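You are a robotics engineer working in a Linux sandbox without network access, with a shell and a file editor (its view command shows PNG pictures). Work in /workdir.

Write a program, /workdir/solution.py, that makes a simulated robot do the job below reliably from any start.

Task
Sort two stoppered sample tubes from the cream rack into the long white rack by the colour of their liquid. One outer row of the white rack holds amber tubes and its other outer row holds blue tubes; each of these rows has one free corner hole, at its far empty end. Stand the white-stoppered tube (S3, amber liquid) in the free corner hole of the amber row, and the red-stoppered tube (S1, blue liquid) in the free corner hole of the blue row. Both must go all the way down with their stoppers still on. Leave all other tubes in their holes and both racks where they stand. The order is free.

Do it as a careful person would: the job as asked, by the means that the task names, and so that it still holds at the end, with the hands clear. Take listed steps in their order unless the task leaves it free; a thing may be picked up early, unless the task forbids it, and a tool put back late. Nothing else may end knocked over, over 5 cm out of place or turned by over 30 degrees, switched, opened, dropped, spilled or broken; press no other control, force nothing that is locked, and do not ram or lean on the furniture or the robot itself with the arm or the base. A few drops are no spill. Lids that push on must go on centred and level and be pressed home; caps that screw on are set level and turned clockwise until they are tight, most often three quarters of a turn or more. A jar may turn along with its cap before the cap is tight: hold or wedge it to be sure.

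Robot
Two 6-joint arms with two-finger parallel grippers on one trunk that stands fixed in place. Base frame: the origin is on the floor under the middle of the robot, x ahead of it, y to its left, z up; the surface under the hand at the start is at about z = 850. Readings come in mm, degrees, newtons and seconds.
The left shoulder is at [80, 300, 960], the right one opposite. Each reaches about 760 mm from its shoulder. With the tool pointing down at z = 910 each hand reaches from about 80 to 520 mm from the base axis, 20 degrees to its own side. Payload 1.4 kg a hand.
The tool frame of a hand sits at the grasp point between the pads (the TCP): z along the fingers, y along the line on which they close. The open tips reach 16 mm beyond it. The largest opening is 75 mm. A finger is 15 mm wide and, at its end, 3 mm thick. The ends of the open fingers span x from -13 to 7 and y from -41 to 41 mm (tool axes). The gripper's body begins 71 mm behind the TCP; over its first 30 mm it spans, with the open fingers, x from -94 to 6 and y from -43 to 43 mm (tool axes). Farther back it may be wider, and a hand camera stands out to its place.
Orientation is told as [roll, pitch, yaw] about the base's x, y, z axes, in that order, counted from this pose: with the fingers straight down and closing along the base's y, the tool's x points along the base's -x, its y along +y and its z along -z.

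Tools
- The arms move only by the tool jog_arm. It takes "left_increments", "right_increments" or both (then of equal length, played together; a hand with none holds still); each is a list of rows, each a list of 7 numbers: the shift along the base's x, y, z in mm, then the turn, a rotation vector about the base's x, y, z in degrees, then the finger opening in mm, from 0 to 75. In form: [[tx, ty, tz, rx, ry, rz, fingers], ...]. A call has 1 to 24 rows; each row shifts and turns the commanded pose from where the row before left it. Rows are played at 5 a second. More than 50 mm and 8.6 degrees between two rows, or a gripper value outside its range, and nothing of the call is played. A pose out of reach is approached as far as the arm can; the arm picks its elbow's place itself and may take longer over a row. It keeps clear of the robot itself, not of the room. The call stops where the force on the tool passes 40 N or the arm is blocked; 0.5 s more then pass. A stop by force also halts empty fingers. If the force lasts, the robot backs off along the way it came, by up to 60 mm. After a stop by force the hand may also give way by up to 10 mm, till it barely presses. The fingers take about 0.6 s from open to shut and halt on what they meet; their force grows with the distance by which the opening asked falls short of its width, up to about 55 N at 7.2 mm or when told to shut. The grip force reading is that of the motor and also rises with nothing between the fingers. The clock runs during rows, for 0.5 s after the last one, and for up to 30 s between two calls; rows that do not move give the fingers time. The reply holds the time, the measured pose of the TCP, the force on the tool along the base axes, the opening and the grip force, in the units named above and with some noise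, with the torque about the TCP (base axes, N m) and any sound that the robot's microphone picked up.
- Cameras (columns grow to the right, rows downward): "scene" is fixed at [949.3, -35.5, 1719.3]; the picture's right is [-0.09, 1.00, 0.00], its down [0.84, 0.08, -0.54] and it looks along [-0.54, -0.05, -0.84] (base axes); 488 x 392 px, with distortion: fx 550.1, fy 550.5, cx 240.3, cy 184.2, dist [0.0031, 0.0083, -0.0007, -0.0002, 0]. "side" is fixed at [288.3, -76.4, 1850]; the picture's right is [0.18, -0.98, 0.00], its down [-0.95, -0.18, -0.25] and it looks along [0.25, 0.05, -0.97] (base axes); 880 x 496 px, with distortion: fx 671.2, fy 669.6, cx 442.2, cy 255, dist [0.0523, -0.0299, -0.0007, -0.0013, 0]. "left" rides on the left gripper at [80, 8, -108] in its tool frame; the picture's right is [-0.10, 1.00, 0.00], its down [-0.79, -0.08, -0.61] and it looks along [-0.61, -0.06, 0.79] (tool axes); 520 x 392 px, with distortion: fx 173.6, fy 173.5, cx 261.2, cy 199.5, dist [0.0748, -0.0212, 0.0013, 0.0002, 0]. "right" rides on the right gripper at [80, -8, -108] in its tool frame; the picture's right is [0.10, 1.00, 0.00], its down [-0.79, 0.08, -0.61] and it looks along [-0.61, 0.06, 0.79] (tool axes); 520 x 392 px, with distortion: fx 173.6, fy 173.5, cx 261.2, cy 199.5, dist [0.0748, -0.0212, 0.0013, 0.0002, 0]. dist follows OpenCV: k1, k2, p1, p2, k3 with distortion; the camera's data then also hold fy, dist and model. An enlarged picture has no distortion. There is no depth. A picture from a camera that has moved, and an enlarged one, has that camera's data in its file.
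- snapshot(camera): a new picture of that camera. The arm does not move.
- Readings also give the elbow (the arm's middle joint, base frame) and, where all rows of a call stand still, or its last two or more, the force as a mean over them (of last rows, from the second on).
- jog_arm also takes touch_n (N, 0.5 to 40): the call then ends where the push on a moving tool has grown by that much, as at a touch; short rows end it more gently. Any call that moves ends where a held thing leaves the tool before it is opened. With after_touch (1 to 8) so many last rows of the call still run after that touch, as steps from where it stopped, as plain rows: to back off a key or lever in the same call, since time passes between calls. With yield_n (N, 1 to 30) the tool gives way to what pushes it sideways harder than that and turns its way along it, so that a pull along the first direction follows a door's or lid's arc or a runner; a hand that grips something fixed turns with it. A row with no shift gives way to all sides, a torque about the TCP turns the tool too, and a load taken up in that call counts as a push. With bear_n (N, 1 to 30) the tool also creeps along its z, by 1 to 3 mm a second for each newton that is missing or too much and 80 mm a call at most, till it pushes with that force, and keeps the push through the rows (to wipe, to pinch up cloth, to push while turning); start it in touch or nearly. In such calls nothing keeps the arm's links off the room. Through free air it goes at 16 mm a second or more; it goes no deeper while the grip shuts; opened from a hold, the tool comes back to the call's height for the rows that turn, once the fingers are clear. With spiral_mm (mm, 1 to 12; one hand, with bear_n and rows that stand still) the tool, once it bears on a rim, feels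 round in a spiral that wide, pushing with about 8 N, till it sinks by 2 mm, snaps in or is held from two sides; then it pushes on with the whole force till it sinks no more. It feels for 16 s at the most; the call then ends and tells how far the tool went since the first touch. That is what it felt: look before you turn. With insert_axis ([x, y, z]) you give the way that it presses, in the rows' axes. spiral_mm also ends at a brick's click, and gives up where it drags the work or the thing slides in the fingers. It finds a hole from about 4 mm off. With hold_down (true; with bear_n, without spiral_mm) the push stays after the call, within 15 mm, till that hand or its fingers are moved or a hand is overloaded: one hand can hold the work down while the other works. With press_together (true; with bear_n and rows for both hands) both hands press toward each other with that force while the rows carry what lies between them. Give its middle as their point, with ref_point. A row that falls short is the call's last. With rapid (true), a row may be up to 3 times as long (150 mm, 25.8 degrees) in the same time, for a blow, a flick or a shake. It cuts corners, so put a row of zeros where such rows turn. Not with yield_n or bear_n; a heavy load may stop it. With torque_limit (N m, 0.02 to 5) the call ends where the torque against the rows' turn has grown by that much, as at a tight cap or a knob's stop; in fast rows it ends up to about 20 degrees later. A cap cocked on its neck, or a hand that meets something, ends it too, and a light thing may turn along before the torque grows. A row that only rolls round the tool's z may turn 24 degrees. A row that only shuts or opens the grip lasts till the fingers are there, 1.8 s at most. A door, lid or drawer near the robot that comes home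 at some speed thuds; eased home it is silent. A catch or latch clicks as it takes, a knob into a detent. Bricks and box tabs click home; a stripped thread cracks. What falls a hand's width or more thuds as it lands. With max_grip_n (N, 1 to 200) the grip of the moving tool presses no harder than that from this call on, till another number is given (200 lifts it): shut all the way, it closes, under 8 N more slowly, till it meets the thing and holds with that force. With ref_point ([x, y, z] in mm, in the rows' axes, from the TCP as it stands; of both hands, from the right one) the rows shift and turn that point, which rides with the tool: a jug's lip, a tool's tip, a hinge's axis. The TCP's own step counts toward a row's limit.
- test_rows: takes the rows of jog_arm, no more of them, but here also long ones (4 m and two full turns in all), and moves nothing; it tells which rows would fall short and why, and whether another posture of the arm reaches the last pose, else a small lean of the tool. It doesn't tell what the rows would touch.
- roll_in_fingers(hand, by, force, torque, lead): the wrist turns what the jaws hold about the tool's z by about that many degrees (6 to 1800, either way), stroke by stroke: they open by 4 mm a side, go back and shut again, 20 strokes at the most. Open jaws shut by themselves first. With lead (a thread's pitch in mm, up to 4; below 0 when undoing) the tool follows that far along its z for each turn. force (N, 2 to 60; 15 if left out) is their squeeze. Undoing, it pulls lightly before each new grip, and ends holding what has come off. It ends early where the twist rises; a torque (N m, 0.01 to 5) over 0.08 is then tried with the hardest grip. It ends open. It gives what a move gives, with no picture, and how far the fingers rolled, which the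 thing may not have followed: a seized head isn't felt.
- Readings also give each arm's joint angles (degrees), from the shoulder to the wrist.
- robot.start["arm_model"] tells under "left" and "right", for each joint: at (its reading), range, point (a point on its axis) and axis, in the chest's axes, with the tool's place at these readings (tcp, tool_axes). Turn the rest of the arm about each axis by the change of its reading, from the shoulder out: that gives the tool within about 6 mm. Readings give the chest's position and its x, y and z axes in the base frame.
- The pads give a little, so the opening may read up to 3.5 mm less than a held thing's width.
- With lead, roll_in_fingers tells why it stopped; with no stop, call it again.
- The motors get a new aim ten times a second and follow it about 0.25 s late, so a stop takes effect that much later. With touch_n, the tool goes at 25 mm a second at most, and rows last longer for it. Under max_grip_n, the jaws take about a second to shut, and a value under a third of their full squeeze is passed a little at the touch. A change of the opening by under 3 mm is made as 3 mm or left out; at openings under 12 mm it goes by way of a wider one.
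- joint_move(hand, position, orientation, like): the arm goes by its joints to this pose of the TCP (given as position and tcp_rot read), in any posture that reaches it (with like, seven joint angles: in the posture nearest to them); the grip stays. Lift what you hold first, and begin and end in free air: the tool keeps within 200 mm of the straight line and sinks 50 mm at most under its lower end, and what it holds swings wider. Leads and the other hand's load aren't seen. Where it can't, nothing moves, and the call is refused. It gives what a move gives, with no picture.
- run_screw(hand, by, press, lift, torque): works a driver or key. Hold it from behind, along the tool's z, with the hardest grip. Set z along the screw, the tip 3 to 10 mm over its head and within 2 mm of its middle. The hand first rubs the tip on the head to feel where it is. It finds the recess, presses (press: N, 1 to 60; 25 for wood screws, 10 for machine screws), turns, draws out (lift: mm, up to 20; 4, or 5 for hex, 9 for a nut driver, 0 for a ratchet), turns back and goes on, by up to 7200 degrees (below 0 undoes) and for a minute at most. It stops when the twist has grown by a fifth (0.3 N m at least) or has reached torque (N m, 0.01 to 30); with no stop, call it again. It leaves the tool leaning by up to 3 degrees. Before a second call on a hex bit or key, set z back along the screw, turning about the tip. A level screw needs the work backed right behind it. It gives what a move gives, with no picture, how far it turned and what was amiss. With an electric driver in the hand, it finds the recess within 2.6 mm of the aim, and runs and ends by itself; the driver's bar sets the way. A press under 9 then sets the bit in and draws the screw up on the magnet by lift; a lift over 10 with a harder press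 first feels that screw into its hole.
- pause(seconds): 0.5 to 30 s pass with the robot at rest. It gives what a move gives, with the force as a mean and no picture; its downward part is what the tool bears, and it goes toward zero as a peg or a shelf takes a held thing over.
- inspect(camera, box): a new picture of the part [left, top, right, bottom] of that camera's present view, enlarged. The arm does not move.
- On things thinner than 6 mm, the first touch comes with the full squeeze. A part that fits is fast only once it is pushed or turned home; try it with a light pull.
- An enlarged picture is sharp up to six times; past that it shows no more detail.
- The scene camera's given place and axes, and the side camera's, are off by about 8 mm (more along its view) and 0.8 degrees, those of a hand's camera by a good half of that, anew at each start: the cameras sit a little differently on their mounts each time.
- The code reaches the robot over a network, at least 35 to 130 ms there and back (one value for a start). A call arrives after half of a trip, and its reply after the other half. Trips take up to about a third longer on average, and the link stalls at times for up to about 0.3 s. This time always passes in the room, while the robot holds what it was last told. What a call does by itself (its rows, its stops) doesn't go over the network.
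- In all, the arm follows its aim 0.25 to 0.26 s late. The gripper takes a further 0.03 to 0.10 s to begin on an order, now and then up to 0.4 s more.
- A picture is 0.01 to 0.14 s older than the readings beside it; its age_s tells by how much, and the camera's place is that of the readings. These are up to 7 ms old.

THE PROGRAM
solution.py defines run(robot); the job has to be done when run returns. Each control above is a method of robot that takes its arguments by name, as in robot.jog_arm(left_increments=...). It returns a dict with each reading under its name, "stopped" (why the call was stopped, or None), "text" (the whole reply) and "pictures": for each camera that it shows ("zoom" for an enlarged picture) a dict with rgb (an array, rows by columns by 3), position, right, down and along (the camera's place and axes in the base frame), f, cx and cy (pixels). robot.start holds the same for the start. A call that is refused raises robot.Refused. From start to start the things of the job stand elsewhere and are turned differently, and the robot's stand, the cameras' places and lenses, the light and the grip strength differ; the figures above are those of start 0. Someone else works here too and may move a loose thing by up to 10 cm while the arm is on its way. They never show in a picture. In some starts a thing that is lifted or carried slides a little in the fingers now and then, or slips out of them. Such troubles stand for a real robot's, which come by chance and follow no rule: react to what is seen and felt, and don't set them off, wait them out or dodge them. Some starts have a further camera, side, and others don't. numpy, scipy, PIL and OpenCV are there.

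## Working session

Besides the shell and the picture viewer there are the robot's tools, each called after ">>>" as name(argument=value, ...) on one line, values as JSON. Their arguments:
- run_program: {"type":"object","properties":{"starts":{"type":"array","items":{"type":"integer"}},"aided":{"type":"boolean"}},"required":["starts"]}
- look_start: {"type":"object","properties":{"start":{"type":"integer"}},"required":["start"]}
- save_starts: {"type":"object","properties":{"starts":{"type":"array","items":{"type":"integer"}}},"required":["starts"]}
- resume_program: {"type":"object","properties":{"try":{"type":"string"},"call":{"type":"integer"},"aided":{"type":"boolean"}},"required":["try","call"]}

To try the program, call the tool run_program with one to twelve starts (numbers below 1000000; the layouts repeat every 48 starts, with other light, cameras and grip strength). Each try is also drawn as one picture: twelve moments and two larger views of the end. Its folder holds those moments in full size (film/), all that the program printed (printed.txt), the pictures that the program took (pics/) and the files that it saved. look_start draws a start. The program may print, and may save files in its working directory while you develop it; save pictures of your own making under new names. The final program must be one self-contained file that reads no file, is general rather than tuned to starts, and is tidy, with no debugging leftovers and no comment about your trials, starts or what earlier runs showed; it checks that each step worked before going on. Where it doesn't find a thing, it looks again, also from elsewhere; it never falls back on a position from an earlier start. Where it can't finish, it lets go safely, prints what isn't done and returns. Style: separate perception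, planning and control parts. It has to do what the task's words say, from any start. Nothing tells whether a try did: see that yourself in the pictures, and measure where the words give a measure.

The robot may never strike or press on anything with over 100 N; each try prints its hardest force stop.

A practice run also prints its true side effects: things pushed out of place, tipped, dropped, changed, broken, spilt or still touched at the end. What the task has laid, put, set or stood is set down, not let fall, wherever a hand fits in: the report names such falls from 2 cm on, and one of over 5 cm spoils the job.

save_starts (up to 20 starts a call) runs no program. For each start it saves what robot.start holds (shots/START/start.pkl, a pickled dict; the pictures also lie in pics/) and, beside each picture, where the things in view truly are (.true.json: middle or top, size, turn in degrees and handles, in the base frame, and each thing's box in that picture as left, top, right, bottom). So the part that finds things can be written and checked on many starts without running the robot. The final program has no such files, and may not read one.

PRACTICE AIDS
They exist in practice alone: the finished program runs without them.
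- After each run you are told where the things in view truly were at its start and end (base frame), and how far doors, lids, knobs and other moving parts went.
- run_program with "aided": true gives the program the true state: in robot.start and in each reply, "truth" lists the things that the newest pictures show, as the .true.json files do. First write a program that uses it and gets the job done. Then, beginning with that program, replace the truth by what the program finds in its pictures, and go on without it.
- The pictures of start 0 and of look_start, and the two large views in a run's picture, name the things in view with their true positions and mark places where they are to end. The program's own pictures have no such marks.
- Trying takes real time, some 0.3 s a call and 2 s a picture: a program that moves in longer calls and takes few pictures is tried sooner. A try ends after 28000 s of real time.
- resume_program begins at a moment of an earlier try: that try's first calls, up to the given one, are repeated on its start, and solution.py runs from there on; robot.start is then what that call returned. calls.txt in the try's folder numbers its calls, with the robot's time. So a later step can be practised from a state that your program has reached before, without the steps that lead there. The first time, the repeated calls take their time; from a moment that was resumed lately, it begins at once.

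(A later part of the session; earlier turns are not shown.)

```bash
cd /workdir; cat src/h_skills.py; cat src/f_control.py
```

```text
def pick(hand, plan, slot, colour):
    """Takes a tube by its glass, just under the stopper."""
    def goal(height):
        bottom = slot_point(hand.places, slot, slot.rack.seat + height)
        return grip_pose(hand.chain, bottom, plan.pitch, plan.pick_turn)

    def settle(height, sideways, upward, gain):
        for _ in range(8):
            error = difference(goal(height), hand.tool())[:3]
            if np.hypot(*error[:2]) < sideways and abs(error[2]) < upward:
                return
            hand.steer(gain * error)
            hand.locate(slot.rack)
        if np.linalg.norm(error) > 2 * np.hypot(sideways, upward):
            raise Trouble("the hand doesn't come to rest at the tube")

    hand.opening = 44.0
    hand.go(hand.as_read(goal(72)))
    hand.locate(slot.rack)
    hand.approach(goal(52))
    hand.locate(slot.rack)
    settle(48, 3.0, 8.0, 0.9)
    hand.opening = PICK_OPENING
    for height in (32, 16, 6):
        hand.approach(goal(height))
        hand.locate(slot.rack)
    for lower in (0, 4):
        settle(-lower, 1.4, 1.8, 0.75)
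        hand.grip(FIRM_GRIP)
        if GLASS_WIDTHS[0] < hand.width < GLASS_WIDTHS[1]:
            break
        hand.set_opening(PICK_OPENING)
        hand.locate(slot.rack)
    else:
        raise Trouble("the fingers don't close on the glass")
    hand.track(slot.rack)
    hand.colour = colour
    hand.held = inverse(hand.tool()) @ frame(None, slot_point(hand.places, slot, slot.rack.seat))


def misalignment(hand, slot):
    """The held tube's point at a rack's plates, that point's offset from the hole's axis, and the tube's lean."""
    tube = hand.tube_in(slot.rack)
    middle = slot.rack.top if tube[2, 3] > slot.rack.guide + 12 else slot.rack.guide
    point = max(middle - tube[2, 3], LEDGE) * UP
    return point, apply(tube, point)[:2] - slot.hole, np.cross(UP, tube[:3, 2])


def beyond(error, slack):
    """What is left of an error that is worth correcting."""
    return error * np.clip(np.linalg.norm(error) / slack - 0.5, 0, 1)


def follow_axis(hand, slot, rise, aim=(0, 0), gain=1.0, pace=CREEP_PACE, free_lead=None):
    """One slow step of the held tube along a hole's axis, which also takes out a part of its misalignment.

    The command's lead is kept near free_lead, the one it had in free air, so that the tube can't drag the rack.
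    """
    point, offset, lean = misalignment(hand, slot)
    to_base, axes = hand.places[slot.rack][:3, :3], hand.outward_axes()
    shift = axes.T @ to_base @ np.r_[0.7 * gain * beyond(aim - offset, 0.4), rise]
    if free_lead is not None and gain:
        room = free_lead[:2] - hand.lead()[:2]
        shift[:2] = np.clip(shift[:2], room - SIDE_PUSH, room + SIDE_PUSH)
    spin = -0.5 * gain * to_base @ beyond(lean, 0.004)
    hand.creep(axes @ shift, spin, apply(hand.tool() @ hand.held, point), pace)
    if not hand.holding():
        raise Trouble("the tube has left the fingers")
    hand.track(slot.rack)


def draw_out(hand, slot, step, pace):
    """Eases the held tube up along a hole's axis till it is clear of the hole."""
    for _ in range(30):
        if hand.tube_in(slot.rack)[2, 3] > slot.rack.top + 4:
            return
        follow_axis(hand, slot, step, pace=pace)
    raise Trouble("the tube doesn't come out of its hole")


def align(hand, plan, slot):
    """Brings the held tube upright over a hole, by way of a pose from which the camera sees more of the rack."""
    def goal(height):
        return carry_pose(hand.chain, slot_point(hand.places, slot, slot.rack.top + height), hand.held, plan.place_turn)

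    high = goal(58)
    back = unit(high[:3, 2] * (-1, -1, 0))
    hand.go(hand.as_read(nudge(np.r_[55 * back, np.radians(12) * np.cross(back, UP)], high[:3, 3]) @ high))
    hand.locate(slot.rack)
    hand.approach(goal(48))
    hand.approach(goal(27))
    hand.locate(slot.rack)


def hover(hand, watcher, slot):
    """Eases the held tube down to a hole's mouth; returns the lead that the command needs on that way."""
    leads = []
    for height in (16, 7, 2):
        hand.cross_check(watcher, slot.rack)
        for _ in range(10):
            gap = hand.tube_in(slot.rack)[2, 3] - slot.rack.top - height
            if gap < 1.5:
                break
            off = np.linalg.norm(misalignment(hand, slot)[1])
            follow_axis(hand, slot, -0.5 if gap + height < 9 and off > 2 else -min(0.5 * gap + 1, 4))
            leads.append(hand.lead())
    return np.mean(leads[-4:] or [hand.lead()], 0)


def lower(hand, watcher, plan, slot):
    """Eases the held tube down a hole as far as the hand fits; False if it sticks on the way."""
    rack, centre = slot.rack, HoleCentre()
    free_lead = hover(hand, watcher, slot)
    end = rack.seat + release_height(hand.chain, hand.camera_y, hand.places, slot, hand.held, plan.place_turn)
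    lag = waited = catches = 0      # how far the command has gone on without the tube; steps spent on centring it
    for _ in range(100):
        height, offset = hand.tube_in(rack)[2, 3], misalignment(hand, slot)[1]
        if height < end + 1.5:
            return True
        gap = min((gap for gap in height + LEDGE - np.array([rack.top, rack.guide]) if gap > -1.2), default=np.inf)
        if height < rack.top - LEDGE - 1.2 and lag < 1.5:
            centre.note(offset, 0, WALL_PLAY)
        if lag > (3.5 if gap < 1.2 else 9):
            if gap > 1.2 or catches == 8:
                break
            centre.note(resting, WALL_PLAY, BOTTOM_PLAY)
            rise, waited, catches = lag + 3, 0, catches + 1
        elif gap < 4 and lag < 1.5 and waited < 6 and np.linalg.norm(centre.aim() - offset) > 0.55:
            rise, waited = -0.3, waited + 1
        else:
            rise, waited = -min(np.clip(gap / 2.5, 2, 4), 0.5 * (height - end) + 0.8), waited * (gap < 4)
        follow_axis(hand, slot, rise, centre.aim(), gain=float(lag < 1.5), free_lead=free_lead)
        sunk = height - hand.tube_in(rack)[2, 3]
        if lag < 1.5:
            resting = misalignment(hand, slot)[1]
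        lag = 0 if sunk > 0.7 else lag - rise
    follow_axis(hand, slot, max(lag, 0) + 3, gain=0.0)
    return False


def place(hand, watcher, plan, slot):
    """Stands the held tube in a slot and backs away."""
    hand.measure_tube(afresh=True)
    align(hand, plan, slot)
    for _ in range(3):
        if lower(hand, watcher, plan, slot):
            break
        draw_out(hand, slot, 6.0, CREEP_PACE)
        follow_axis(hand, slot, 22.0, pace=3.0)
    else:
        raise Trouble("the tube sticks in its hole")
    hand.set_opening(RELEASE_OPENING)
    hand.colour = hand.held = None
    hand.steer(35 * UP - 20 * hand.tool()[:3, 2])


# ----------------------------------------------------------------------------- control

FIRM_GRIP, LIGHT_GRIP = 14.0, 2.0
SIDE_PUSH = np.array([1.5, 4.0])      # most lead, outward and across, that is used to centre a tube in a hole
CREEP_PACE = 0.8        # mm a row
GLASS_WIDTHS = (9.0, 12.2)      # what the opening reads when the pads are on a tube's glass


class Trouble(Exception):
    """A step didn't work out."""


class Arm:
    """Drives one arm. Its poses are as the motors read them."""

    def __init__(self, robot, side):
        self.robot, self.side = robot, side
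        self.chain = Chain(robot.start, side)
        self.read(robot.start)
        self.command, self.opening = self.pose, 75.0

    def read(self, reply):
        roll, pitch, yaw = reply[self.side + "_tcp_rot"]
        self.pose = frame(tool_rotation(-pitch, yaw, roll), reply[self.side + "_position"])
        self.width = reply[self.side + "_gripper_width"]

    def play(self, commands, **options):
        """Commands these poses one after the other and reads where the arm got to."""
        steps = [difference(b, a) for a, b in zip([self.command, *commands], commands)]
        rows = [[*map(float, step[:3]), *map(float, np.degrees(step[3:])), float(self.opening)] for step in steps]
        for first in range(0, len(rows), 24):
            reply = self.robot.jog_arm(**{self.side + "_increments": rows[first:first + 24]}, **options)
            self.read(reply)
            if reply["stopped"]:
                self.command = self.pose
                raise Trouble(f"the {self.side} arm was stopped: {reply['stopped']}")
            if "out of reach" in reply["text"]:     # the rest of the rows wasn't played
                self.command = self.pose
                return
        self.command = commands[-1]

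    def go(self, *poses, pace=25.0):
        """Commands a path through these poses, in rows of at most pace mm."""
        self.play([step for a, b in zip([self.command, *poses], poses) for step in self.chain.sweep(a, b, pace)])

    def set_opening(self, opening):
        self.opening = opening
        self.play([self.command] * 2)

    def grip(self, force):
        rows = 3 if self.opening == 0 else 9
        self.opening = 0.0
        self.play([self.command] * rows, max_grip_n=force)

    def lead(self):
        """How far the command lies ahead of the hand: outward from the arm's upright axis, across, and up."""
        return self.outward_axes().T @ (self.command[:3, 3] - self.pose[:3, 3])

    def outward_axes(self):
        return turn(np.radians(self.chain.bearing(self.pose[:3, 3])) * UP)

    def holding(self):
        return self.opening == 0 and self.width > GLASS_WIDTHS[0]
```

```bash
cd /workdir; tail -n 30 runs/026_start12/log.txt | cut -c1-260; echo; tail -n 25 runs/026_start0/log.txt | cut -c1-260; ls runs/026_start12 runs/026_start12/pics | tail -n 30; cat dbg.py
```

```text
[133] M -0.3 g z -40.9 off [0.8 0.4] ln [-0. -0.4] aim [0.3 0.2] ld [-1.3 -0.9 0.] [630 104]
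[135] l [0.74] tip [1.4 0.4 -47.] lean [-0.2 -0.] lead [-0.3 -0.2 -4.1] w 11.8 spare 111
[135] M -4.0 g z -47.0 off [1.4 0.4] ln [0. -0.2] aim [0.3 0.2] ld [-1.5 -0.6 1.6] [630 104]
[137] l [0.79] tip [-0.2 1.1 -49.3] lean [-0.3 -0.1] lead [-0.5 -0.8 -5.8] w 11.8 spare 112
[137] M -4.0 g z -49.3 off [-0.3 1.1] ln [0.1 -0.3] aim [0.3 0.2] ld [-1.5 -1.3 -0.1] [631 104]
[139] l [0.8] tip [-0.8 1.2 -53.4] lean [0.1 -0.2] lead [-0.2 -1.3 -5.1] w 11.8 spare 113
[139] M -4.0 g z -53.4 off [-0.7 1.1] ln [0.2 0.1] aim [0.3 0.3] ld [-1. -1.7 0.6] [631 104]
[141] l [0.77] tip [-0.5 1. -55.9] lean [0.5 -0.2] lead [-0. -0.9 -4.6] w 11.8 spare 113
[141] M -2.1 g z -55.9 off [-0.4 0.9] ln [0.2 0.5] aim [0.3 0.3] ld [-1. -1.2 1.] [631 103]
[141] << lower True
[143] SLOW 54.11515951156616
[143] << place None
[144] SLOW 103.29285430908203
[144] , line 1031, in look_at
 return self.locate(slot.rack, wide=True)
 ~~~~~~~~~~~^^^^^^^^^^^^^^^^^^^^^^
 File "solution.py", line 1352, in new
 r=old(*a,**k); after(r,*a,**k); return r
 File "solution.py", line 949, in locate
 pose = fit_rack(self.snapshot(), rack, expected, swing)[0] if swing else expected
 ~~~~~~~~~~~~~^^
 File "solution.py", line 925, in snapshot
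 return View(self.robot.snapshot(camera=self.side)["pictures"][self.side])
 ~~~~~~~~~~~~~~~~~~~^^^^^^^^^^^^^^^^^^
 File "solution.py", line 1391, in call
 if len(BAD)>1: raise SystemError('blow-up?')
 ^^^^^^^^^^^^^^^^^^^^^^^^^^^^^
SystemError: blow-up?

[144] real 715

[140] r [0.68] tip [-0.5 -0.5 -51.9] lean [-0. 0.] lead [2. -0.4 -7.2] w 11.3 spare 93
[140] M -3.4 g z -51.9 off [-0.5 -0.5] ln [-0. -0.] aim [0. 0.3] ld [-0.6 -2.2 0.3] [632 -37]
[142] r [0.65] tip [-0.7 -0.5 -54.] lean [0.2 0.1] lead [2.7 -0.6 -6.6] w 11.3 spare 93
[142] M -1.6 g z -54.0 off [-0.6 -0.5] ln [-0.1 0.2] aim [0. 0.2] ld [0.1 -2.7 0.8] [632 -37]
[142] << lower True
[144] SLOW 55.191160440444946
[144] << place None
[145] SLOW 105.66033267974854
[145] , line 1031, in look_at
 return self.locate(slot.rack, wide=True)
 ~~~~~~~~~~~^^^^^^^^^^^^^^^^^^^^^^
 File "solution.py", line 1352, in new
 r=old(*a,**k); after(r,*a,**k); return r
 File "solution.py", line 949, in locate
 pose = fit_rack(self.snapshot(), rack, expected, swing)[0] if swing else expected
 ~~~~~~~~~~~~~^^
 File "solution.py", line 925, in snapshot
 return View(self.robot.snapshot(camera=self.side)["pictures"][self.side])
 ~~~~~~~~~~~~~~~~~~~^^^^^^^^^^^^^^^^^^
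 File "solution.py", line 1391, in call
 if len(BAD)>1: raise SystemError('blow-up?')
 ^^^^^^^^^^^^^^^^^^^^^^^^^^^^^
SystemError: blow-up?

[145] real 695
132_zoom.json
132_zoom.png
135_zoom.json
135_zoom.png
137_zoom.json
137_zoom.png
139_zoom.json
139_zoom.png
141_zoom.json
141_zoom.png
143_zoom.json
143_zoom.png
146_zoom.json
146_zoom.png
148_zoom.json
148_zoom.png
150_zoom.json
150_zoom.png
152_zoom.json
152_zoom.png
154_zoom.json
154_zoom.png
157_zoom.json
157_zoom.png
159_zoom.json
159_zoom.png
161_zoom.json
161_zoom.png
163_zoom.json
163_zoom.png


# ---- development logging
import pickle,time,traceback,functools
np.set_printoptions(precision=1,suppress=True,linewidth=200)
LOG=open('log.txt','w'); T0=time.time(); DATA=[]; CALLS=[0]; LAST={}
import re
def log(*a): print(f'[{CALLS[0]}]',re.sub(r' +',' ',' '.join(map(str,a))).replace('[ ','[').replace(' ]',']'),file=LOG,flush=True)
def wrap(owner,name,after):
    old=getattr(owner,name) if isinstance(owner,type) else globals()[name]
    @functools.wraps(old)
    def new(*a,**k):
        r=old(*a,**k); after(r,*a,**k); return r
    setattr(owner,name,new) if isinstance(owner,type) else globals().__setitem__(name,new)
def announce(name):
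    old=globals()[name]
    def new(*a,**k):
        log('>>',name); CUR['slot']=next((x for x in a if isinstance(x,Slot)),None); r=old(*a,**k); log('<<',name,r); return r
    globals()[name]=new
CUR={'slot':None}; BAD=[]
for n in ('pick','align','hover','lower','draw_out','place'): announce(n)
wrap(None,'fit_rack',lambda r,*a,**k:LAST.setdefault('s',[]).append(round(float(r[1]),2)))
def state(h):
    s=CUR['slot']; o=''
    if s:
        if h.held is None:
            T=h.tool(); e=apply(T,GRIP_POINT)-slot_point(h.places,s,s.rack.seat); o=f'grip pt {turn(-np.radians(h.chain.bearing(T[:3,3]))*UP)@e} pitch {np.degrees(np.arccos(-T[2,2])):.1f}'
        else:
            T=inverse(h.places[s.rack])@h.tool()@h.held; o=f'tip {T[:3,3]-np.r_[s.hole,s.rack.top]} lean {np.degrees(T[:2,2])}'
    return o+f' lead {difference(h.command,h.pose)[:3]} w {h.width} spare {h.chain.spare_reach(h.command):.0f}'
wrap(Hand,'locate',lambda r,h,rack,wide=False:log(h.side[0],rack.name,LAST.pop('s',None),state(h),(f'place {h.places[rack][:3,3]} tilt {np.degrees(turn_vector(h.tilt))}' if wide else '')))
wrap(Hand,'track',lambda r,h,rack:log(h.side[0],LAST.pop('s',None),state(h)) if h.holding() else LAST.pop('s',None))
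_fa=follow_axis
def follow_axis(h,slot,rise,aim=(0,0),gain=1.0,pace=CREEP_PACE,free_lead=None):
    _fa(h,slot,rise,aim,gain,pace,free_lead)
    if slot.rack.name=='white':
        _,o,l=misalignment(h,slot); tr=LAST.get('truth') or []; tr=tr['things'] if isinstance(tr,dict) else tr
        t=[x['centre'][:2] for x in tr if x['name']=='sample tube' and x['centre'][2]>940]
        log('M',f'{rise:.1f}','g' if gain else '-',f'z {h.tube_in(slot.rack)[2,3]-103:.1f}','off',o,'ln',np.degrees(l[:2]),'aim',np.array(aim),'ld',h.lead()-(0 if free_lead is None else free_lead),*[str(np.array(x,int)) for x in t[:1]])
wrap(TubeFit,'best',lambda r,f:log('  tube',round(r[1],2),round(r[2],2),'moved tip',apply(inverse(f.pivot)@r[0],0*UP)-apply(inverse(f.pivot)@f.start,0*UP),'top',apply(inverse(f.pivot)@r[0],100*UP)-apply(inverse(f.pivot)@f.start,100*UP)))
wrap(Hand,'calibrate',lambda r,h:log('mount',h.side,r,h.mount[:3,3]))
wrap(Arm,'grip',lambda r,h,f:log('grip',f,h.width))
wrap(None,'search_rack',lambda r,robot,cam,whole,models:log('search',cam,models[0].name,LAST.pop('s',None),None if r[1] is None else ((whole.pose@r[2])[:3,3],np.degrees(turn_vector((whole.pose@r[2])[:3,:3])))))
wrap(None,'best_model',lambda r,*a:log('models',LAST.pop('s',None)))
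wrap(None,'read_rack',lambda r,*a:log('contents',np.array(r[0]).tolist(),{k:np.array(v).tolist() for k,v in r[1].items()}))
wrap(None,'plan_transfer',lambda r,h,*a:log('plan',h.side,r and (round(r.cost),*r[2:])))
wrap(Trouble,'__init__',lambda r,s,*a:log('TROUBLE',*a,LAST.pop('s',None)))
class Proxy:
    def __init__(s,robot): s._r=robot; s.start=robot.start; s.Refused=robot.Refused
    def __getattr__(s,n):
        def call(**k):
            if len(BAD)>1: raise SystemError('blow-up?')
            CALLS[0]+=1; t=time.time(); r=getattr(s._r,n)(**k)
            LAST.update({h:r.get(h+'_wrist_force') for h in ('left','right')}); LAST['truth']=r.get('truth')
            if n=='jog_arm' and time.time()-t>20+4*len(k.get('left_increments') or k.get('right_increments'))*.2: log('SLOW',time.time()-t); BAD.append(1)
            if r.get('stopped'): log('STOPPED',r['stopped'])
            for line in r['text'].splitlines():
                if any(w in line for w in ('sound','thud','click','heard','short')): log('TEXT',line[:200])
            return r
        return call
_run=run
def run(robot):
    try: _run(Proxy(robot))
    except Exception: log(traceback.format_exc()[-700:]); print(traceback.format_exc()[-120:])
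    log('real',round(time.time()-T0))
```

```bash
cd /workdir; cat src/a_geometry.py src/b_models.py src/d_kinematics.py src/e_planner.py
```

```text
"""Moves two stoppered tubes from the cream rack to their corner holes in the white rack.

Parts: geometry, object models, perception, planning, control, and the job itself.
Lengths are in mm; angles are in radians unless a name or a comment says degrees.
"""
import itertools
from collections import namedtuple

import cv2
import numpy as np
from scipy import fft, ndimage, optimize
from scipy.spatial.transform import Rotation

# ----------------------------------------------------------------------------- geometry

UP = np.array([0.0, 0.0, 1.0])
TOOL_DOWN = np.diag([-1.0, 1.0, -1.0])


def unit(v):
    v = np.asarray(v, float)
    return v / np.maximum(np.linalg.norm(v, axis=-1, keepdims=True), 1e-12)


def turn(vector):
    """Rotation matrix of a rotation vector."""
    return cv2.Rodrigues(np.asarray(vector, float).reshape(3, 1))[0]


def turn_vector(matrix):
    return Rotation.from_matrix(matrix).as_rotvec()


def turn_onto(a, b):
    """The smallest rotation that takes direction a to direction b."""
    axis = np.cross(a, b)
    return turn(unit(axis) * np.arctan2(np.linalg.norm(axis), np.dot(a, b)))


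def frame(rotation=None, origin=(0, 0, 0)):
    """A 4 x 4 pose."""
    pose = np.eye(4)
    if rotation is not None:
        u, _, vt = np.linalg.svd(rotation)
        pose[:3, :3] = u @ vt
    pose[:3, 3] = origin
    return pose


def inverse(pose):
    return frame(pose[:3, :3].T, -pose[:3, :3].T @ pose[:3, 3])


def apply(pose, points):
    return np.asarray(points, float) @ pose[:3, :3].T + pose[:3, 3]


def nudge(step, centre=(0, 0, 0)):
    """The motion that turns by step[3:] about centre and shifts by step[:3]."""
    pose = np.eye(4)
    pose[:3, :3] = turn(step[3:])
    pose[:3, 3] = centre - pose[:3, :3] @ centre + step[:3]
    return pose


def difference(a, b):
    """Shift and rotation vector that take pose b to pose a."""
    return np.r_[a[:3, 3] - b[:3, 3], turn_vector(a[:3, :3] @ b[:3, :3].T)]


def tool_rotation(pitch, yaw, roll=0.0):
    """Tool axes for angles in degrees; pitch 0 points down and pitch 90 ahead."""
    return Rotation.from_euler("xyz", [roll, -pitch, yaw], degrees=True).as_matrix() @ TOOL_DOWN


# ----------------------------------------------------------------------------- object models

TABLE_Z = 850.0
TUBE_RADIUS, TUBE_LENGTH = 6.0, 100.0
STOPPER_RADIUS, STOPPER_HEIGHT = 7.0, 11.0
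LEDGE = 5.6     # over its round bottom a tube's wall begins with a step, which can catch on a hole's rim
WALL_PLAY, BOTTOM_PLAY = 0.9, 1.45      # how far off a hole's middle the wall, and the bottom, can be in it
FILL_HEIGHT = 80.0      # of the open tubes, which are clear above it
FINGER_EDGE, FINGER_REACH = 7.0, 16.0       # a fingertip's corner, along the tool's x and z
BLUE, AMBER, RED = range(3)


def line_samples(a, b, spacing=4.0):
    """Points on a straight edge, each followed by the edge's direction."""
    a, b = np.array(a, float), np.array(b, float)
    count = max(2, round(np.linalg.norm(b - a) / spacing))
    points = a + np.outer((np.arange(count) + 0.5) / count, b - a)
    return np.c_[points, np.tile(unit(b - a), (count, 1))]


def ring_samples(x, y, z, radius, count=12):
    """Points on a level circle, each followed by its tangent."""
    angle = (np.arange(count) + 0.5) * 2 * np.pi / count
    cos, sin, zero = np.cos(angle), np.sin(angle), np.zeros(count)
    return np.c_[x + radius * cos, y + radius * sin, zero + z, -sin, cos, zero]


class Rack:
    """A rack in its own frame: origin on the table under its middle, y along its rows."""

    def __init__(self, name, rows, columns, pitch, hole_radius, plates, shelves, half_width, ends, guide, seat):
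        self.name, self.pitch = name, np.array(pitch)
        self.top, self.guide, self.seat = plates[0][1], guide, seat     # where a tube's bottom meets each plate
        grid = np.stack(np.meshgrid(np.arange(rows) - (rows - 1) / 2,
                                    np.arange(columns) - (columns - 1) / 2, indexing="ij"), -1)
        self.holes = grid * self.pitch
        inner, outer, end_width, end_height = ends
        self.size = np.array([end_width, outer, end_height])
        self.boxes, rims, outline = [], [], []
        for low, high in plates:
            rims += [ring_samples(x, y, high, hole_radius) for x, y in self.holes.reshape(-1, 2)]
        for low, high in plates + shelves:
            self.boxes.append(((-half_width, -inner, low), (half_width, inner, high)))
            for x, z in itertools.product((-half_width, half_width), (low, high)):
                outline.append(line_samples((x, 2 - inner, z), (x, inner - 2, z)))
        for side in (-1, 1):
            near, far = sorted((side * inner, side * outer))
            self.boxes.append(((-end_width, near, 0), (end_width, far, end_height)))
            for y in (near, far):
                outline.append(line_samples((3 - end_width, y, end_height), (end_width - 3, y, end_height)))
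                outline += [line_samples((x, y, 4), (x, y, end_height - 3)) for x in (-end_width, end_width)]
            outline.append(line_samples((3 - end_width, side * inner, self.top),
                                        (end_width - 3, side * inner, self.top)))
        self.edges = np.vstack(rims + outline)
        self.is_rim = np.arange(len(self.edges)) < sum(map(len, rims))
        self.corners = np.array(list(itertools.product(*zip(self.size * (-1, -1, 0), self.size))))
        self.blocks = [((0, 0), (end_width, inner), self.top)]      # (middle, half size, top) of its solid parts
        self.blocks += [((0, side * (inner + outer) / 2), (end_width, (outer - inner) / 2), end_height)
                        for side in (-1, 1)]
        self.tubes = {}     # hole: top of the tube that stands in it
        self.marks = np.zeros((0, 5))   # (x, y, z, colour, weight): where a colour should or shouldn't show

    def hidden(self, points, eye, by_tubes=True):
        """Which points the rack's own parts hide from an eye (all in the rack's frame)."""
        ray = eye - points
        ray[np.abs(ray) < 1e-6] = 1e-6
        hidden = np.zeros(len(points), bool)
        for low, high in self.boxes:
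            a, b = (np.add(low, 0.15) - points) / ray, (np.subtract(high, 0.15) - points) / ray
            enter, leave = np.minimum(a, b).max(1), np.maximum(a, b).min(1)
            hidden |= (enter < leave) & (leave > 0)
        for hole, top in self.tubes.items() if by_tubes else []:
            opaque = top if top > self.seat + TUBE_LENGTH else self.seat + FILL_HEIGHT
            hidden |= behind_tube(points, eye, hole, self.seat, opaque, TUBE_RADIUS + 0.4)
        return hidden


def behind_tube(points, eye, axis, low, high, radius):
    """Which points an upright cylinder hides from an eye."""
    ray, offset = eye - points, points[:, :2] - axis
    flat = (ray[:, :2] ** 2).sum(1) + 1e-9
    nearest = -(offset * ray[:, :2]).sum(1) / flat
    depth = radius ** 2 - ((offset + nearest[:, None] * ray[:, :2]) ** 2).sum(1)
    half = np.sqrt(np.maximum(depth, 0) / flat)
    a, b = (np.array([[low], [high]]) - points[:, 2]) / (ray[:, 2] + 1e-9)
    enter = np.maximum(np.maximum(nearest - half, np.minimum(a, b)), 0)
    return (depth > 0) & (enter < np.minimum(nearest + half, np.maximum(a, b)))


def cream_rack():
    return Rack("cream", 2, 6, (26.0, 26.0), 6.8, plates=[(57.0, 60.0), (22.0, 25.0)], shelves=[(1.4, 4.4)],
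                half_width=32.0, ends=(80.5, 84.0, 32.4, 61.7), guide=25.0, seat=5.0)


def white_rack(mirrored=False):
    """The white rack, amber tubes in its +x row; mirrored tells at which end they stand."""
    rack = Rack("white", 4, 15, (21.5, 15.13), 6.7, plates=[(91.5, 103.0), (57.5, 69.1)],
                shelves=[(26.6, 36.2), (3.0, 15.2)], half_width=41.8, ends=(117.7, 124.7, 42.0, 115.0),
                guide=69.1, seat=37.0)
    rack.blocks += [((0, side * 134), (24, 10), 111.0) for side in (-1, 1)]     # a handle, at either end
    marks, rack.goals = [], {}
    for colour, row, count in ((AMBER, rack.holes[-1, ::-1], 8), (BLUE, rack.holes[0], 7)):
        row = row * (1, -1 if mirrored else 1)
        rack.goals[colour] = tuple(row[-1])
        rack.tubes.update({(x, y): rack.seat + TUBE_LENGTH for x, y in row[:count]})
        for index, (x, y) in enumerate(row[:-1]):
            marks += [(x, y, z, colour, 1 if index < count else -1) for z in (45, 74, 81, 105, 109)]
    rack.marks = np.array(marks, float)
    return rack


def tube_edges(eye):
    """The edges that a stoppered tube shows to an eye, in its own frame: z along it from its bottom."""
    front = unit(eye * (1, 1, 0))
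    side = np.cross(UP, front)
    edges = []
    for radius, low, high, spacing in ((5.2, 8, 51, 2.5), (6.0, 6, 71, 5.0), (5.05, 95.5, 98.5, 1.0),
                                       (STOPPER_RADIUS, 101, 110, 1.5)):
        edges += [line_samples(x * side + low * UP, x * side + high * UP, spacing) for x in (-radius, radius)]
    for radius, z in ((5.2, 9.5), (5.2, 52.5), (6.05, 72.0), (6.05, 86.0), (4.1, 92.3), (6.7, 100.3), (6.5, 111.0)):
        ring = ring_samples(0, 0, z, radius, 28)
        far_side = (z > 110 and eye[2] > z) or (90 < z < 95 and eye[2] < z)
        edges.append(ring[ring[:, :3] @ front * (-1 if far_side else 1) > 0.6 * radius])
    down = np.cross(side, unit(eye - TUBE_RADIUS * UP))
    angle = np.linspace(-1.2, 1.2, 13)[:, None]
    for radius in (TUBE_RADIUS, 5.15):
        edges.append(np.c_[TUBE_RADIUS * UP + radius * (np.cos(angle) * down + np.sin(angle) * side),
                           np.cos(angle) * side - np.sin(angle) * down])
    return np.vstack(edges)


def liquid_marks(eye):
    """Points (x, y, z, weight) where the liquid's colour should, or shouldn't, show to an eye."""
    front = unit(eye * (1, 1, 0))
    side = np.cross(UP, front)
    marks = [(*(x * side + z * UP), weight) for z in range(18, 48, 3)
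             for x, weight in ((-7, -1), (-4, 1), (0, 1), (4, 1), (7, -1))]
    marks += [(*(5 * front + x * side + z * UP), weight) for x in (-2, 0, 2)
              for z, weight in ((6, -1), (8, -1), (16, 1), (48, 1), (50, 1), (62, -1))]
    return np.array(marks)


def gripper_points(opening, camera_y):
    """Points (tool frame) on those sides of the gripper that come near things, each with a margin to keep."""
    points = []
    for z, side in itertools.product(np.arange(FINGER_REACH, -72, -4), (-1, 1)):
        thickness = np.interp(-z, (-16, 8, 45, 71), (3, 8, 27, 30))
        points += [(FINGER_EDGE, side * (opening / 2 + y), z, 0) for y in np.linspace(0, thickness, 5)]
        points += [(x, side * (opening / 2 + thickness), z, 0) for x in np.arange(0, 0.93 * z - 21, -6)[:6]]
    points += [(x, y, z, 2) for x, y in [(7, y) for y in range(-45, 46, 6)] + [(-10, -45), (-10, 45)]
               for z in range(-71, -102, -6)]
    points += [(x, camera_y * x / 85, -120, 9) for x in range(0, 80, 6)]
    points += [(x, camera_y + y, z, 5) for x, y, z in itertools.product((72, 86, 100), (-11, 0, 11), (-107, -120, -133))]
    return np.array(points, float)


# ----------------------------------------------------------------------------- planning

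STRAIGHTEST_ELBOW = np.radians(20.0)
GRIP_POINT = np.array([FINGER_EDGE, 0.0, 13.5])     # where a held tube crosses the fingers' lower edge
PICK_OPENING, RELEASE_OPENING = 30.0, 26.0
TRAVEL_Z = TABLE_Z + 265.0      # a hand at this height carries a tube over everything in the racks


class Chain:
    """Kinematics of one arm, from the model that the robot gives."""

    def __init__(self, start, hand):
        model = start["arm_model"][hand]
        chest = frame(np.array(start["chest axes"]).T, start["chest position"])
        self.used = [i for i, (low, high) in enumerate(model["range"]) if high > low]
        self.home = np.radians(model["at"])[self.used]
        self.limits = np.radians(model["range"])[self.used]
        self.points = apply(chest, model["point"])[self.used]
        self.axes = unit(np.array(model["axis"])[self.used] @ chest[:3, :3].T)
        self.tool = chest @ frame(np.array(model["tool_axes"]).T, model["tcp"])
        self.base = self.points[0] * (1, 1, 0)
        shoulder, elbow, wrist, _, hand_joint = self.points[1:]
        hub = hand_joint + self.axes[5] * ((self.points[4] - hand_joint) @ self.axes[5])
        self.hub = apply(inverse(self.tool), hub)       # where the last two axes meet
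        self.link = np.linalg.norm(hub - wrist)
        self.span = np.linalg.norm(elbow - shoulder) + np.linalg.norm(wrist - elbow) - 3.5

    def forward(self, joints):
        """The tool's pose, the Jacobian, and a point on each joint's axis."""
        pose, points, axes = np.eye(4), np.empty((6, 3)), np.empty((6, 3))
        for i, angle in enumerate(joints - self.home):
            points[i], axes[i] = apply(pose, self.points[i]), pose[:3, :3] @ self.axes[i]
            pose = pose @ nudge(np.r_[0, 0, 0, self.axes[i] * angle], self.points[i])
        pose = pose @ self.tool
        return pose, np.r_[np.cross(axes, pose[:3, 3] - points).T, axes.T], points

    def pose(self, joints):
        return self.forward(joints)[0]

    def solve(self, pose, joints):
        """Joint angles for a pose, from a first guess, and how far (mm) they fall short of it."""
        weights = np.repeat([1.0, 200.0], 3)
        low, high = self.limits.T + [[0.03], [-0.03]]
        low[2] = STRAIGHTEST_ELBOW
        for _ in range(40):
            reached, jacobian, _ = self.forward(joints)
            error = difference(pose, reached) * weights
            if np.abs(error).max() < 0.02:
                break
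            jacobian = jacobian * weights[:, None]
            step = np.linalg.solve(jacobian.T @ jacobian + 4 * np.eye(6), jacobian.T @ error)
            moved = np.clip(joints + step * min(1, 0.4 / np.abs(step).max()), low, high)
            if np.abs(moved - joints).max() < 1e-5:
                break
            joints = moved
        return joints, np.linalg.norm(error)

    def spare_reach(self, pose):
        """How much farther the wrist could be from the shoulder than it is in this pose."""
        hub = apply(pose, self.hub)
        outward = unit((hub - self.base) * (1, 1, 0))
        normal = np.cross(UP, outward)
        wrist = hub - self.link * unit(pose[:3, 2] - normal * (pose[:3, 2] @ normal))
        offset = self.points[1] - self.base
        return self.span - np.linalg.norm(wrist - self.base - np.hypot(*offset[:2]) * outward - offset[2] * UP)

    def within_reach(self, pose, spare=8.0):
        """The pose, drawn toward the arm's upright axis as far as that is needed."""
        inward = unit((self.base - pose[:3, 3]) * (1, 1, 0))
        for _ in range(6):
            pose = frame(None, inward * max(spare - self.spare_reach(pose), 0)) @ pose
        return pose

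    def can_take(self, pose):
        """Whether the joints' ranges allow this pose, or the nearest one in reach."""
        guess = np.r_[np.radians(self.bearing(pose[:3, 3])), self.home[1:3], 0.0, self.home[4:]]
        return self.solve(self.within_reach(pose), guess)[1] < 1.0

    def bearing(self, point):
        """Direction (degrees) of a point from the arm's upright axis."""
        return np.degrees(np.arctan2(point[1] - self.base[1], point[0] - self.base[0]))

    def sweep(self, a, b, shift=25.0, swing=5.0):
        """Poses from a (left out) to b, on an arc round the arm's upright axis."""
        spins = [nudge(np.r_[0, 0, 0, np.radians(self.bearing(pose[:3, 3])) * UP], self.base) for pose in (a, b)]
        near, far = inverse(spins[0]) @ a, inverse(spins[1]) @ b
        whole, local = difference(b, a), difference(far, near)
        spin = turn_vector(spins[1][:3, :3] @ spins[0][:3, :3].T)
        count = int(np.ceil(max(np.linalg.norm(whole[:3]) / shift, np.degrees(np.linalg.norm(whole[3:])) / swing, 1)))
        return [nudge(np.r_[0, 0, 0, spin * t], self.base) @ spins[0] @ nudge(local * t, near[:3, 3]) @ near
                for t in np.arange(1, count + 1) / count]


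Slot = namedtuple("Slot", "rack hole")
Plan = namedtuple("Plan", "cost hand pitch pick_turn place_turn")


def slot_point(places, slot, height):
    """The point on a hole's axis at this height over the table."""
    return apply(places[slot.rack], (*slot.hole, height))


def grip_height(pitch):
    """How far over a tube's bottom the fingers take it, so that they hold the glass and not the stopper."""
    sin, cos = np.sin(np.radians(pitch)), np.cos(np.radians(pitch))
    return TUBE_LENGTH - max(24.0 / sin, 16.5 / (sin - cos))


def grip_pose(chain, bottom, pitch, aside):
    """The tool's pose at an upright tube; aside (degrees) turns it out of the arm's plane."""
    rotation = tool_rotation(pitch, chain.bearing(bottom) + aside)
    return frame(rotation, bottom + grip_height(pitch) * UP - rotation @ GRIP_POINT)


def carry_pose(chain, bottom, held, aside):
    """The tool's pose that holds a tube upright with its bottom there; held is the tube's pose on the tool."""
    pitch = np.degrees(np.arctan2(-held[0, 2], -held[2, 2]))
    rotation = tool_rotation(pitch, chain.bearing(bottom) + aside)
    rotation = turn_onto(rotation @ held[:3, 2], UP) @ rotation
    return frame(rotation, bottom - rotation @ held[:3, 3])


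def look_pose(chain, point, distance, dip):
    """A pose from which the hand's camera looks down at a point; dip is in degrees."""
    yaw = chain.bearing(point)
    sight = tool_rotation(90 - dip, yaw)[:, 2]
    rotation = tool_rotation(78 - dip, yaw)
    return chain.within_reach(frame(rotation, point - distance * sight - rotation @ (80, 0, -108)), 15.0)


def clearance(pose, shape, places, own):
    """The room (mm) that is left round the gripper beyond its margins; own is the slot that it works at."""
    def gap(sideways, upward):
        return np.where((sideways > 0) & (upward > 0), np.hypot(sideways, upward), np.maximum(sideways, upward))

    gaps = []
    for rack, place in places.items():
        points = apply(inverse(place) @ pose, shape[:, :3])
        gaps.append(points[:, 2] - 4.0)
        for middle, half, top in rack.blocks:
            gaps.append(gap((np.abs(points[:, :2] - middle) - half).max(1), points[:, 2] - top) - 5.0)
        for hole, top in rack.tubes.items():
            if (rack, hole) != own:
                gaps.append(gap(np.hypot(*(points[:, :2] - hole).T) - STOPPER_RADIUS, points[:, 2] - top) - 6.0)
    return (np.min(gaps, 0) - shape[:, 3]).min()


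def release_height(chain, camera_y, places, slot, held, aside):
    """How near to its seat a tube can be lowered before the gripper would touch something."""
    shape = gripper_points(RELEASE_OPENING, camera_y)
    seated = carry_pose(chain, slot_point(places, slot, slot.rack.seat), held, aside)
    height = 0.0
    while height < 60 and (room := clearance(frame(None, height * UP) @ seated, shape, places, slot)) < -0.2:
        height += max(-room, 1.0)
    return height


def plan_transfer(hand, places, source, target):
    """The best way for this hand to take a tube from one slot to another, or None."""
    def strain(pose):
        spare = chain.spare_reach(pose)
        return 0.02 * max(30 - spare, 0) ** 2 + (np.inf if spare < -15 else 0)

    def best_turn(cost_and_pose):
        options = sorted((*cost_and_pose(aside), aside) for aside in range(-24, 25, 8))
        return next(((cost, aside) for cost, _, pose, aside in options if cost < np.inf and chain.can_take(pose)),
                    (np.inf, 0))

    def picking(aside):
        pose = grip_pose(chain, slot_point(places, source, source.rack.seat), pitch, aside)
        room = clearance(pose, shape, places, source)
        cost = strain(frame(None, 55 * UP) @ pose) + 0.3 * max(5 - room, 0) ** 2 + (np.inf if room < -5 else 0)
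        return cost + 0.01 * aside ** 2, aside, pose

    def placing(aside):
        pose = carry_pose(chain, slot_point(places, target, target.rack.top + 8), held, aside)
        height = release_height(chain, hand.camera_y, places, target, held, aside) if strain(pose) < np.inf else np.inf
        return strain(pose) + 0.2 * max(height - 10, 0) ** 2 + 0.015 * aside ** 2, aside, pose

    chain, shape, plans = hand.chain, gripper_points(PICK_OPENING, hand.camera_y), []
    for pitch in range(64, 100, 2):
        bottom = slot_point(places, source, source.rack.seat)
        held = inverse(grip_pose(chain, bottom, pitch, 0)) @ frame(None, bottom)
        pick_cost, pick_turn = best_turn(picking)
        if pick_cost < np.inf:
            place_cost, place_turn = best_turn(placing)
            plans.append(Plan(pick_cost + place_cost + 0.04 * (pitch - 60) ** 2, hand, pitch, pick_turn, place_turn))
    return min((plan for plan in plans if plan.cost < np.inf), key=lambda plan: plan.cost, default=None)
```

```bash
cd /workdir; cat src/g_hand.py src/i_job.py
```

```text
class Hand(Arm):
    """An arm that steers by its camera.

    The motors read a pose that is some way off, so each hand keeps its own places for the racks,
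    and the tilt that sets the racks upright in its pictures.
    """

    def __init__(self, robot, side):
        super().__init__(robot, side)
        self.lens = View(robot.start["pictures"][side])
        self.mount = inverse(self.pose) @ self.lens.pose
        self.camera_y = self.mount[1, 3]
        self.tilt = np.eye(3)
        self.places = {}
        self.colour = None      # the sample in the fingers
        self.held = None        # and its pose on the tool

    def tool(self):
        return frame(self.tilt @ self.pose[:3, :3], self.pose[:3, 3])

    def camera(self):
        return self.tool() @ self.mount

    def tube_in(self, rack):
        """The held tube's pose in a rack's frame."""
        return inverse(self.places[rack]) @ self.tool() @ self.held

    def zoom(self, points, margin=8.0):
        return enlarge(self.robot, self.side, self.lens, points, margin)

    def snapshot(self):
        return View(self.robot.snapshot(camera=self.side)["pictures"][self.side])

    def calibrate(self):
        """Finds where the camera sits on the tool; the fingers have to be open before something light."""
        tips = [[FINGER_EDGE, side * 42, z] for side in (-1, 1) for z in (-25, FINGER_REACH + 8)]
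        mount = find_mount(self.zoom(apply(inverse(self.mount), tips)), self.mount, self.width)
        if mount is not None:
            self.mount = mount
        return mount is not None

    def note(self, rack, seen):
        """Takes in that the rack has this pose in the camera's frame."""
        self.tilt = turn_onto((self.pose @ self.mount @ seen)[:3, 2], UP)
        self.places[rack] = self.camera() @ seen

    def in_sight(self, rack, pose):
        """The points on a rack's edges that the camera has in view."""
        points = apply(pose, rack.edges[:, :3])
        return points[self.lens.inside(self.lens.pixels(points), -20)]

    def locate(self, rack, wide=False):
        """Finds a rack near where it is expected; returns the picture and the rack's pose in it."""
        expected = inverse(self.camera()) @ self.places[rack]
        for swing in (0.2,) if wide else (0.0, 0.12):
            pose = fit_rack(self.snapshot(), rack, expected, swing)[0] if swing else expected
            points = self.in_sight(rack, pose)
            if len(points) < 60:
                continue
            if wide:
                points = np.r_[points, apply(pose, np.insert(rack.holes.reshape(-1, 2), 2, rack.seat + 115, axis=1))]
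            view = self.zoom(points)
            pose, score = fit_rack(view, rack, pose, 0.02 if swing else 0.04)
            if score > GOOD_FIT:
                self.note(rack, pose)
                return view, pose
        raise Trouble(f"the {self.side} camera doesn't see the {rack.name} rack where it should be")

    def track(self, rack):
        """Follows a rack after a short move."""
        expected = inverse(self.camera()) @ self.places[rack]
        points = self.in_sight(rack, expected)
        if len(points) >= 60:
            pose, score = fit_rack(self.zoom(points), rack, expected, 0.0)
            shift = apply(pose @ inverse(expected), points.mean(0)) - points.mean(0)
            if score > FAIR_FIT and np.linalg.norm(shift) < 4.0:
                return self.note(rack, pose)
        self.locate(rack)

    def fit_tube(self, parts, spread):
        """Finds how the tube lies in the fingers, from a picture of each of these stretches of it."""
        if not self.holding():
            raise Trouble("the tube has left the fingers")
        in_camera = inverse(self.mount) @ self.held
        sights = [(self.zoom(apply(in_camera, np.outer(part, UP)), 4.0), self.mount) for part in parts]
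        axis = self.held[:3, 2]
        across = unit(np.cross((0, 1, 0), axis))
        pivot = frame(np.c_[across, np.cross(axis, across), axis], apply(self.held, 80 * UP))
        held, edges, liquid = TubeFit(sights, self.colour, self.held, pivot, (*spread, 0.001)).best()
        if edges < 0.45 or liquid < 0.1:
            return False
        self.held = held
        return True

    def measure_tube(self, afresh=False):
        """Measures the held tube by its two ends, after a view of all of it if it may lie far off."""
        ends = ((75, 118), (-14, 30)), (1.5, 0.5, 0.7, 0.005, 0.025)
        if not afresh and self.fit_tube(*ends):
            return
        if not (self.fit_tube(((-25, 125),), (2.0, 1.0, 6.0, 0.03, 0.08)) and self.fit_tube(*ends)):
            raise Trouble("the tube doesn't show between the fingers")

    def sight(self, rack, points):
        """An enlarged picture of points in a rack's frame, and the camera's pose in that frame."""
        self.track(rack)
        pose = inverse(self.camera()) @ self.places[rack]
        return self.zoom(apply(pose, points), 4.0), inverse(pose)

    def cross_check(self, watcher, rack):
        """Measures the held tube against a rack with this hand's camera and another's, which gives its depth."""
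        tube = self.tube_in(rack)
        sights = [hand.sight(rack, apply(tube, np.outer((-8, 118), UP))) for hand in (watcher, self)]
        spread = (1.2, 1.2, 1.5, 0.02, 0.02, 0.001)
        tube, edges, _ = TubeFit(sights, self.colour, tube, tube @ frame(None, 75 * UP), spread, rack.hidden).best()
        if edges < 0.35:
            raise Trouble("the two cameras don't agree on the tube")
        self.held = inverse(self.tool()) @ self.places[rack] @ tube

    def watch(self, slot):
        """Goes to where the camera sees a slot and a tube over it from the side, clear of the other hand."""
        self.travel(look_pose(self.chain, slot_point(self.places, slot, slot.rack.top + 40), 370.0, 26.0))
        self.locate(slot.rack, wide=True)

    def as_read(self, pose, spare=0.0):
        """What to command for a pose, drawn into the arm's reach."""
        return self.chain.within_reach(frame(self.tilt.T @ pose[:3, :3], pose[:3, 3]), spare)

    def travel(self, pose):
        """Goes to a pose by way of a height at which nothing is in the way."""
        pose = self.as_read(pose)
        ends = [frame(end[:3, :3], (*end[:2, 3], max(end[2, 3], TRAVEL_Z))) for end in (self.command, pose)]
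        self.go(*map(self.chain.within_reach, ends), pose)

    def look_at(self, slot):
        """Goes to where the camera has a slot's rack in full view, and finds the rack."""
        distance, dip = (280.0, 43.0) if self.holding() else (250.0, 35.0)
        self.travel(look_pose(self.chain, slot_point(self.places, slot, slot.rack.top), distance, dip))
        return self.locate(slot.rack, wide=True)

    def steer(self, shift, spin=(0, 0, 0)):
        """Moves the command by a shift and a turn."""
        self.go(nudge(np.r_[shift, spin], self.command[:3, 3]) @ self.command, pace=15.0)

    def creep(self, shift, spin, about, pace):
        """Moves the command by a shift, and by a turn about a point, in rows of at most pace mm."""
        centre = self.command[:3, 3] + about - self.pose[:3, 3]
        count = int(np.ceil(max(np.linalg.norm(shift), 150 * np.linalg.norm(spin), 1.0) / pace))
        self.play([nudge(np.r_[shift, spin] * t, centre) @ self.command for t in np.arange(1, count + 1) / count])

    def approach(self, pose):
        """Moves by what lies between the tool, as it was last seen, and a pose."""
        error = difference(self.chain.within_reach(pose, -3.0), self.tool())
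        self.steer(error[:3], error[3:] * (np.abs(error[3:]).max() > 0.008))


# ----------------------------------------------------------------------------- the job

NAMES = {BLUE: "S1 (blue, red stopper)", AMBER: "S3 (amber, white stopper)"}


class Job:
    def __init__(self, robot):
        self.robot = robot
        self.hands = [Hand(robot, side) for side in ("left", "right")]
        self.cream, self.white = cream_rack(), None
        self.slots = {}     # where each sample is known to stand

    def goal(self, colour):
        return Slot(self.white, self.white.goals[colour])

    def park(self, hand):
        yaw = 40.0 if hand.side == "left" else -10.0
        hand.travel(frame(tool_rotation(65, yaw), hand.chain.base + turn(np.radians(yaw) * UP) @ (420, 0, TRAVEL_Z + 10)))

    def get_ready(self):
        for hand in self.hands:
            hand.go(frame(None, 90 * UP) @ hand.command)
            for pitch, yaw in ((80, 0), (92, 0), (80, 15), (80, -15), (65, 0)):
                hand.go(frame(tool_rotation(pitch, yaw), hand.chain.base + (470, 0, TRAVEL_Z + 10)))
                if hand.calibrate():
                    break

    def survey(self):
        """Finds both racks with the fixed cameras."""
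        for hand in self.hands:
            self.park(hand)
        whites = [self.white] if self.white else [white_rack(), white_rack(mirrored=True)]
        places = {}
        for models in ([self.cream], whites):
            for camera in [name for name in ("side", "scene") if name in self.robot.start["pictures"]]:
                whole = View(self.robot.snapshot(camera=camera)["pictures"][camera])
                score, rack, pose = search_rack(self.robot, camera, whole, models)
                if score > GOOD_FIT:
                    places[rack] = standing(whole.pose @ pose)
                    break
            else:
                raise Trouble(f"the {models[0].name} rack isn't seen")
        self.white = list(places)[1]
        before = self.hands[0].places.get(self.cream, places[self.cream])
        if before[:3, 0] @ places[self.cream][:3, 0] < 0:       # its two ends look alike
            places[self.cream] = places[self.cream] @ frame(turn(np.pi * UP))
        for hand in self.hands:
            hand.places = dict(places)

    def nearest_hand(self, rack):
        return min(self.hands, key=lambda hand: np.linalg.norm(hand.places[rack][:3, 3] - hand.chain.base))

    def read_rows(self):
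        """Sees from near by which row of the white rack holds which colour, and at which end."""
        hand = self.nearest_hand(self.white)
        place = hand.places[self.white]
        hand.travel(look_pose(hand.chain, apply(place, 80 * UP), 300.0, 33.0))
        models = [white_rack(), white_rack(mirrored=True)]
        _, rack, pose = best_model(hand.snapshot(), models, inverse(hand.camera()) @ place, 0.2)
        score, rack, pose = best_model(hand.zoom(apply(pose, rack.corners)), models, pose, 0.02)
        if score < GOOD_FIT:
            raise Trouble("the white rack's rows aren't made out")
        if (hand.camera() @ pose)[:3, 0] @ place[:3, 0] < 0:
            place = place @ frame(turn(np.pi * UP))
        for other in self.hands:
            del other.places[self.white]
            other.places[rack] = place
        hand.note(rack, pose)
        self.white = rack
        self.park(hand)

    def find_samples(self):
        hand = self.nearest_hand(self.cream)
        view, pose = hand.look_at(Slot(self.cream, (0, 0)))
        tubes, samples = read_rack(view, self.cream, pose)
        self.cream.tubes = {hole: self.cream.seat + TUBE_LENGTH + STOPPER_HEIGHT * (hole in samples.values())
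                            for hole in tubes}
        self.slots.update({colour: Slot(self.cream, hole) for colour, hole in samples.items()})

    def fetch(self, colour):
        source, target = self.slots[colour], self.goal(colour)
        plans = [plan_transfer(hand, hand.places, source, target) for hand in self.hands]
        plan = min(filter(None, plans), key=lambda plan: plan.cost, default=None)
        if plan is None:
            raise Trouble("neither hand reaches both holes")
        hand = plan.hand
        for other in self.hands:
            if other is not hand:
                self.park(other)
        hand.look_at(source)
        self.plan = plan_transfer(hand, hand.places, source, target) or plan
        pick(hand, self.plan, source, colour)
        del source.rack.tubes[source.hole], self.slots[colour]
        draw_out(hand, source, 11.0, 2.5)

    def deliver(self, hand):
        colour, target = hand.colour, self.goal(hand.colour)
        hand.look_at(target)
        watcher = next(other for other in self.hands if other is not hand)
        watcher.watch(target)
        place(hand, watcher, self.plan, target)
        target.rack.tubes[target.hole] = target.rack.seat + TUBE_LENGTH + STOPPER_HEIGHT
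        self.slots[colour] = target
        hand.look_at(target)

    def work(self):
        self.survey()
        for hand in self.hands:
            if hand.colour is not None and hand.holding():
                self.deliver(hand)
            hand.colour = hand.held = None
        if len(self.slots) < 2:
            self.read_rows()
            self.find_samples()
        for colour in (BLUE, AMBER):
            if colour not in self.slots:
                raise Trouble(f"{NAMES[colour]} isn't seen")
            if self.slots[colour] != self.goal(colour):
                self.fetch(colour)
                self.deliver(self.plan.hand)

    def run(self):
        self.get_ready()
        for _ in range(3):
            try:
                self.work()
                break
            except Trouble as trouble:
                print(trouble)
        for hand in self.hands:
            self.park(hand)


def run(robot):
    Job(robot).run()
```

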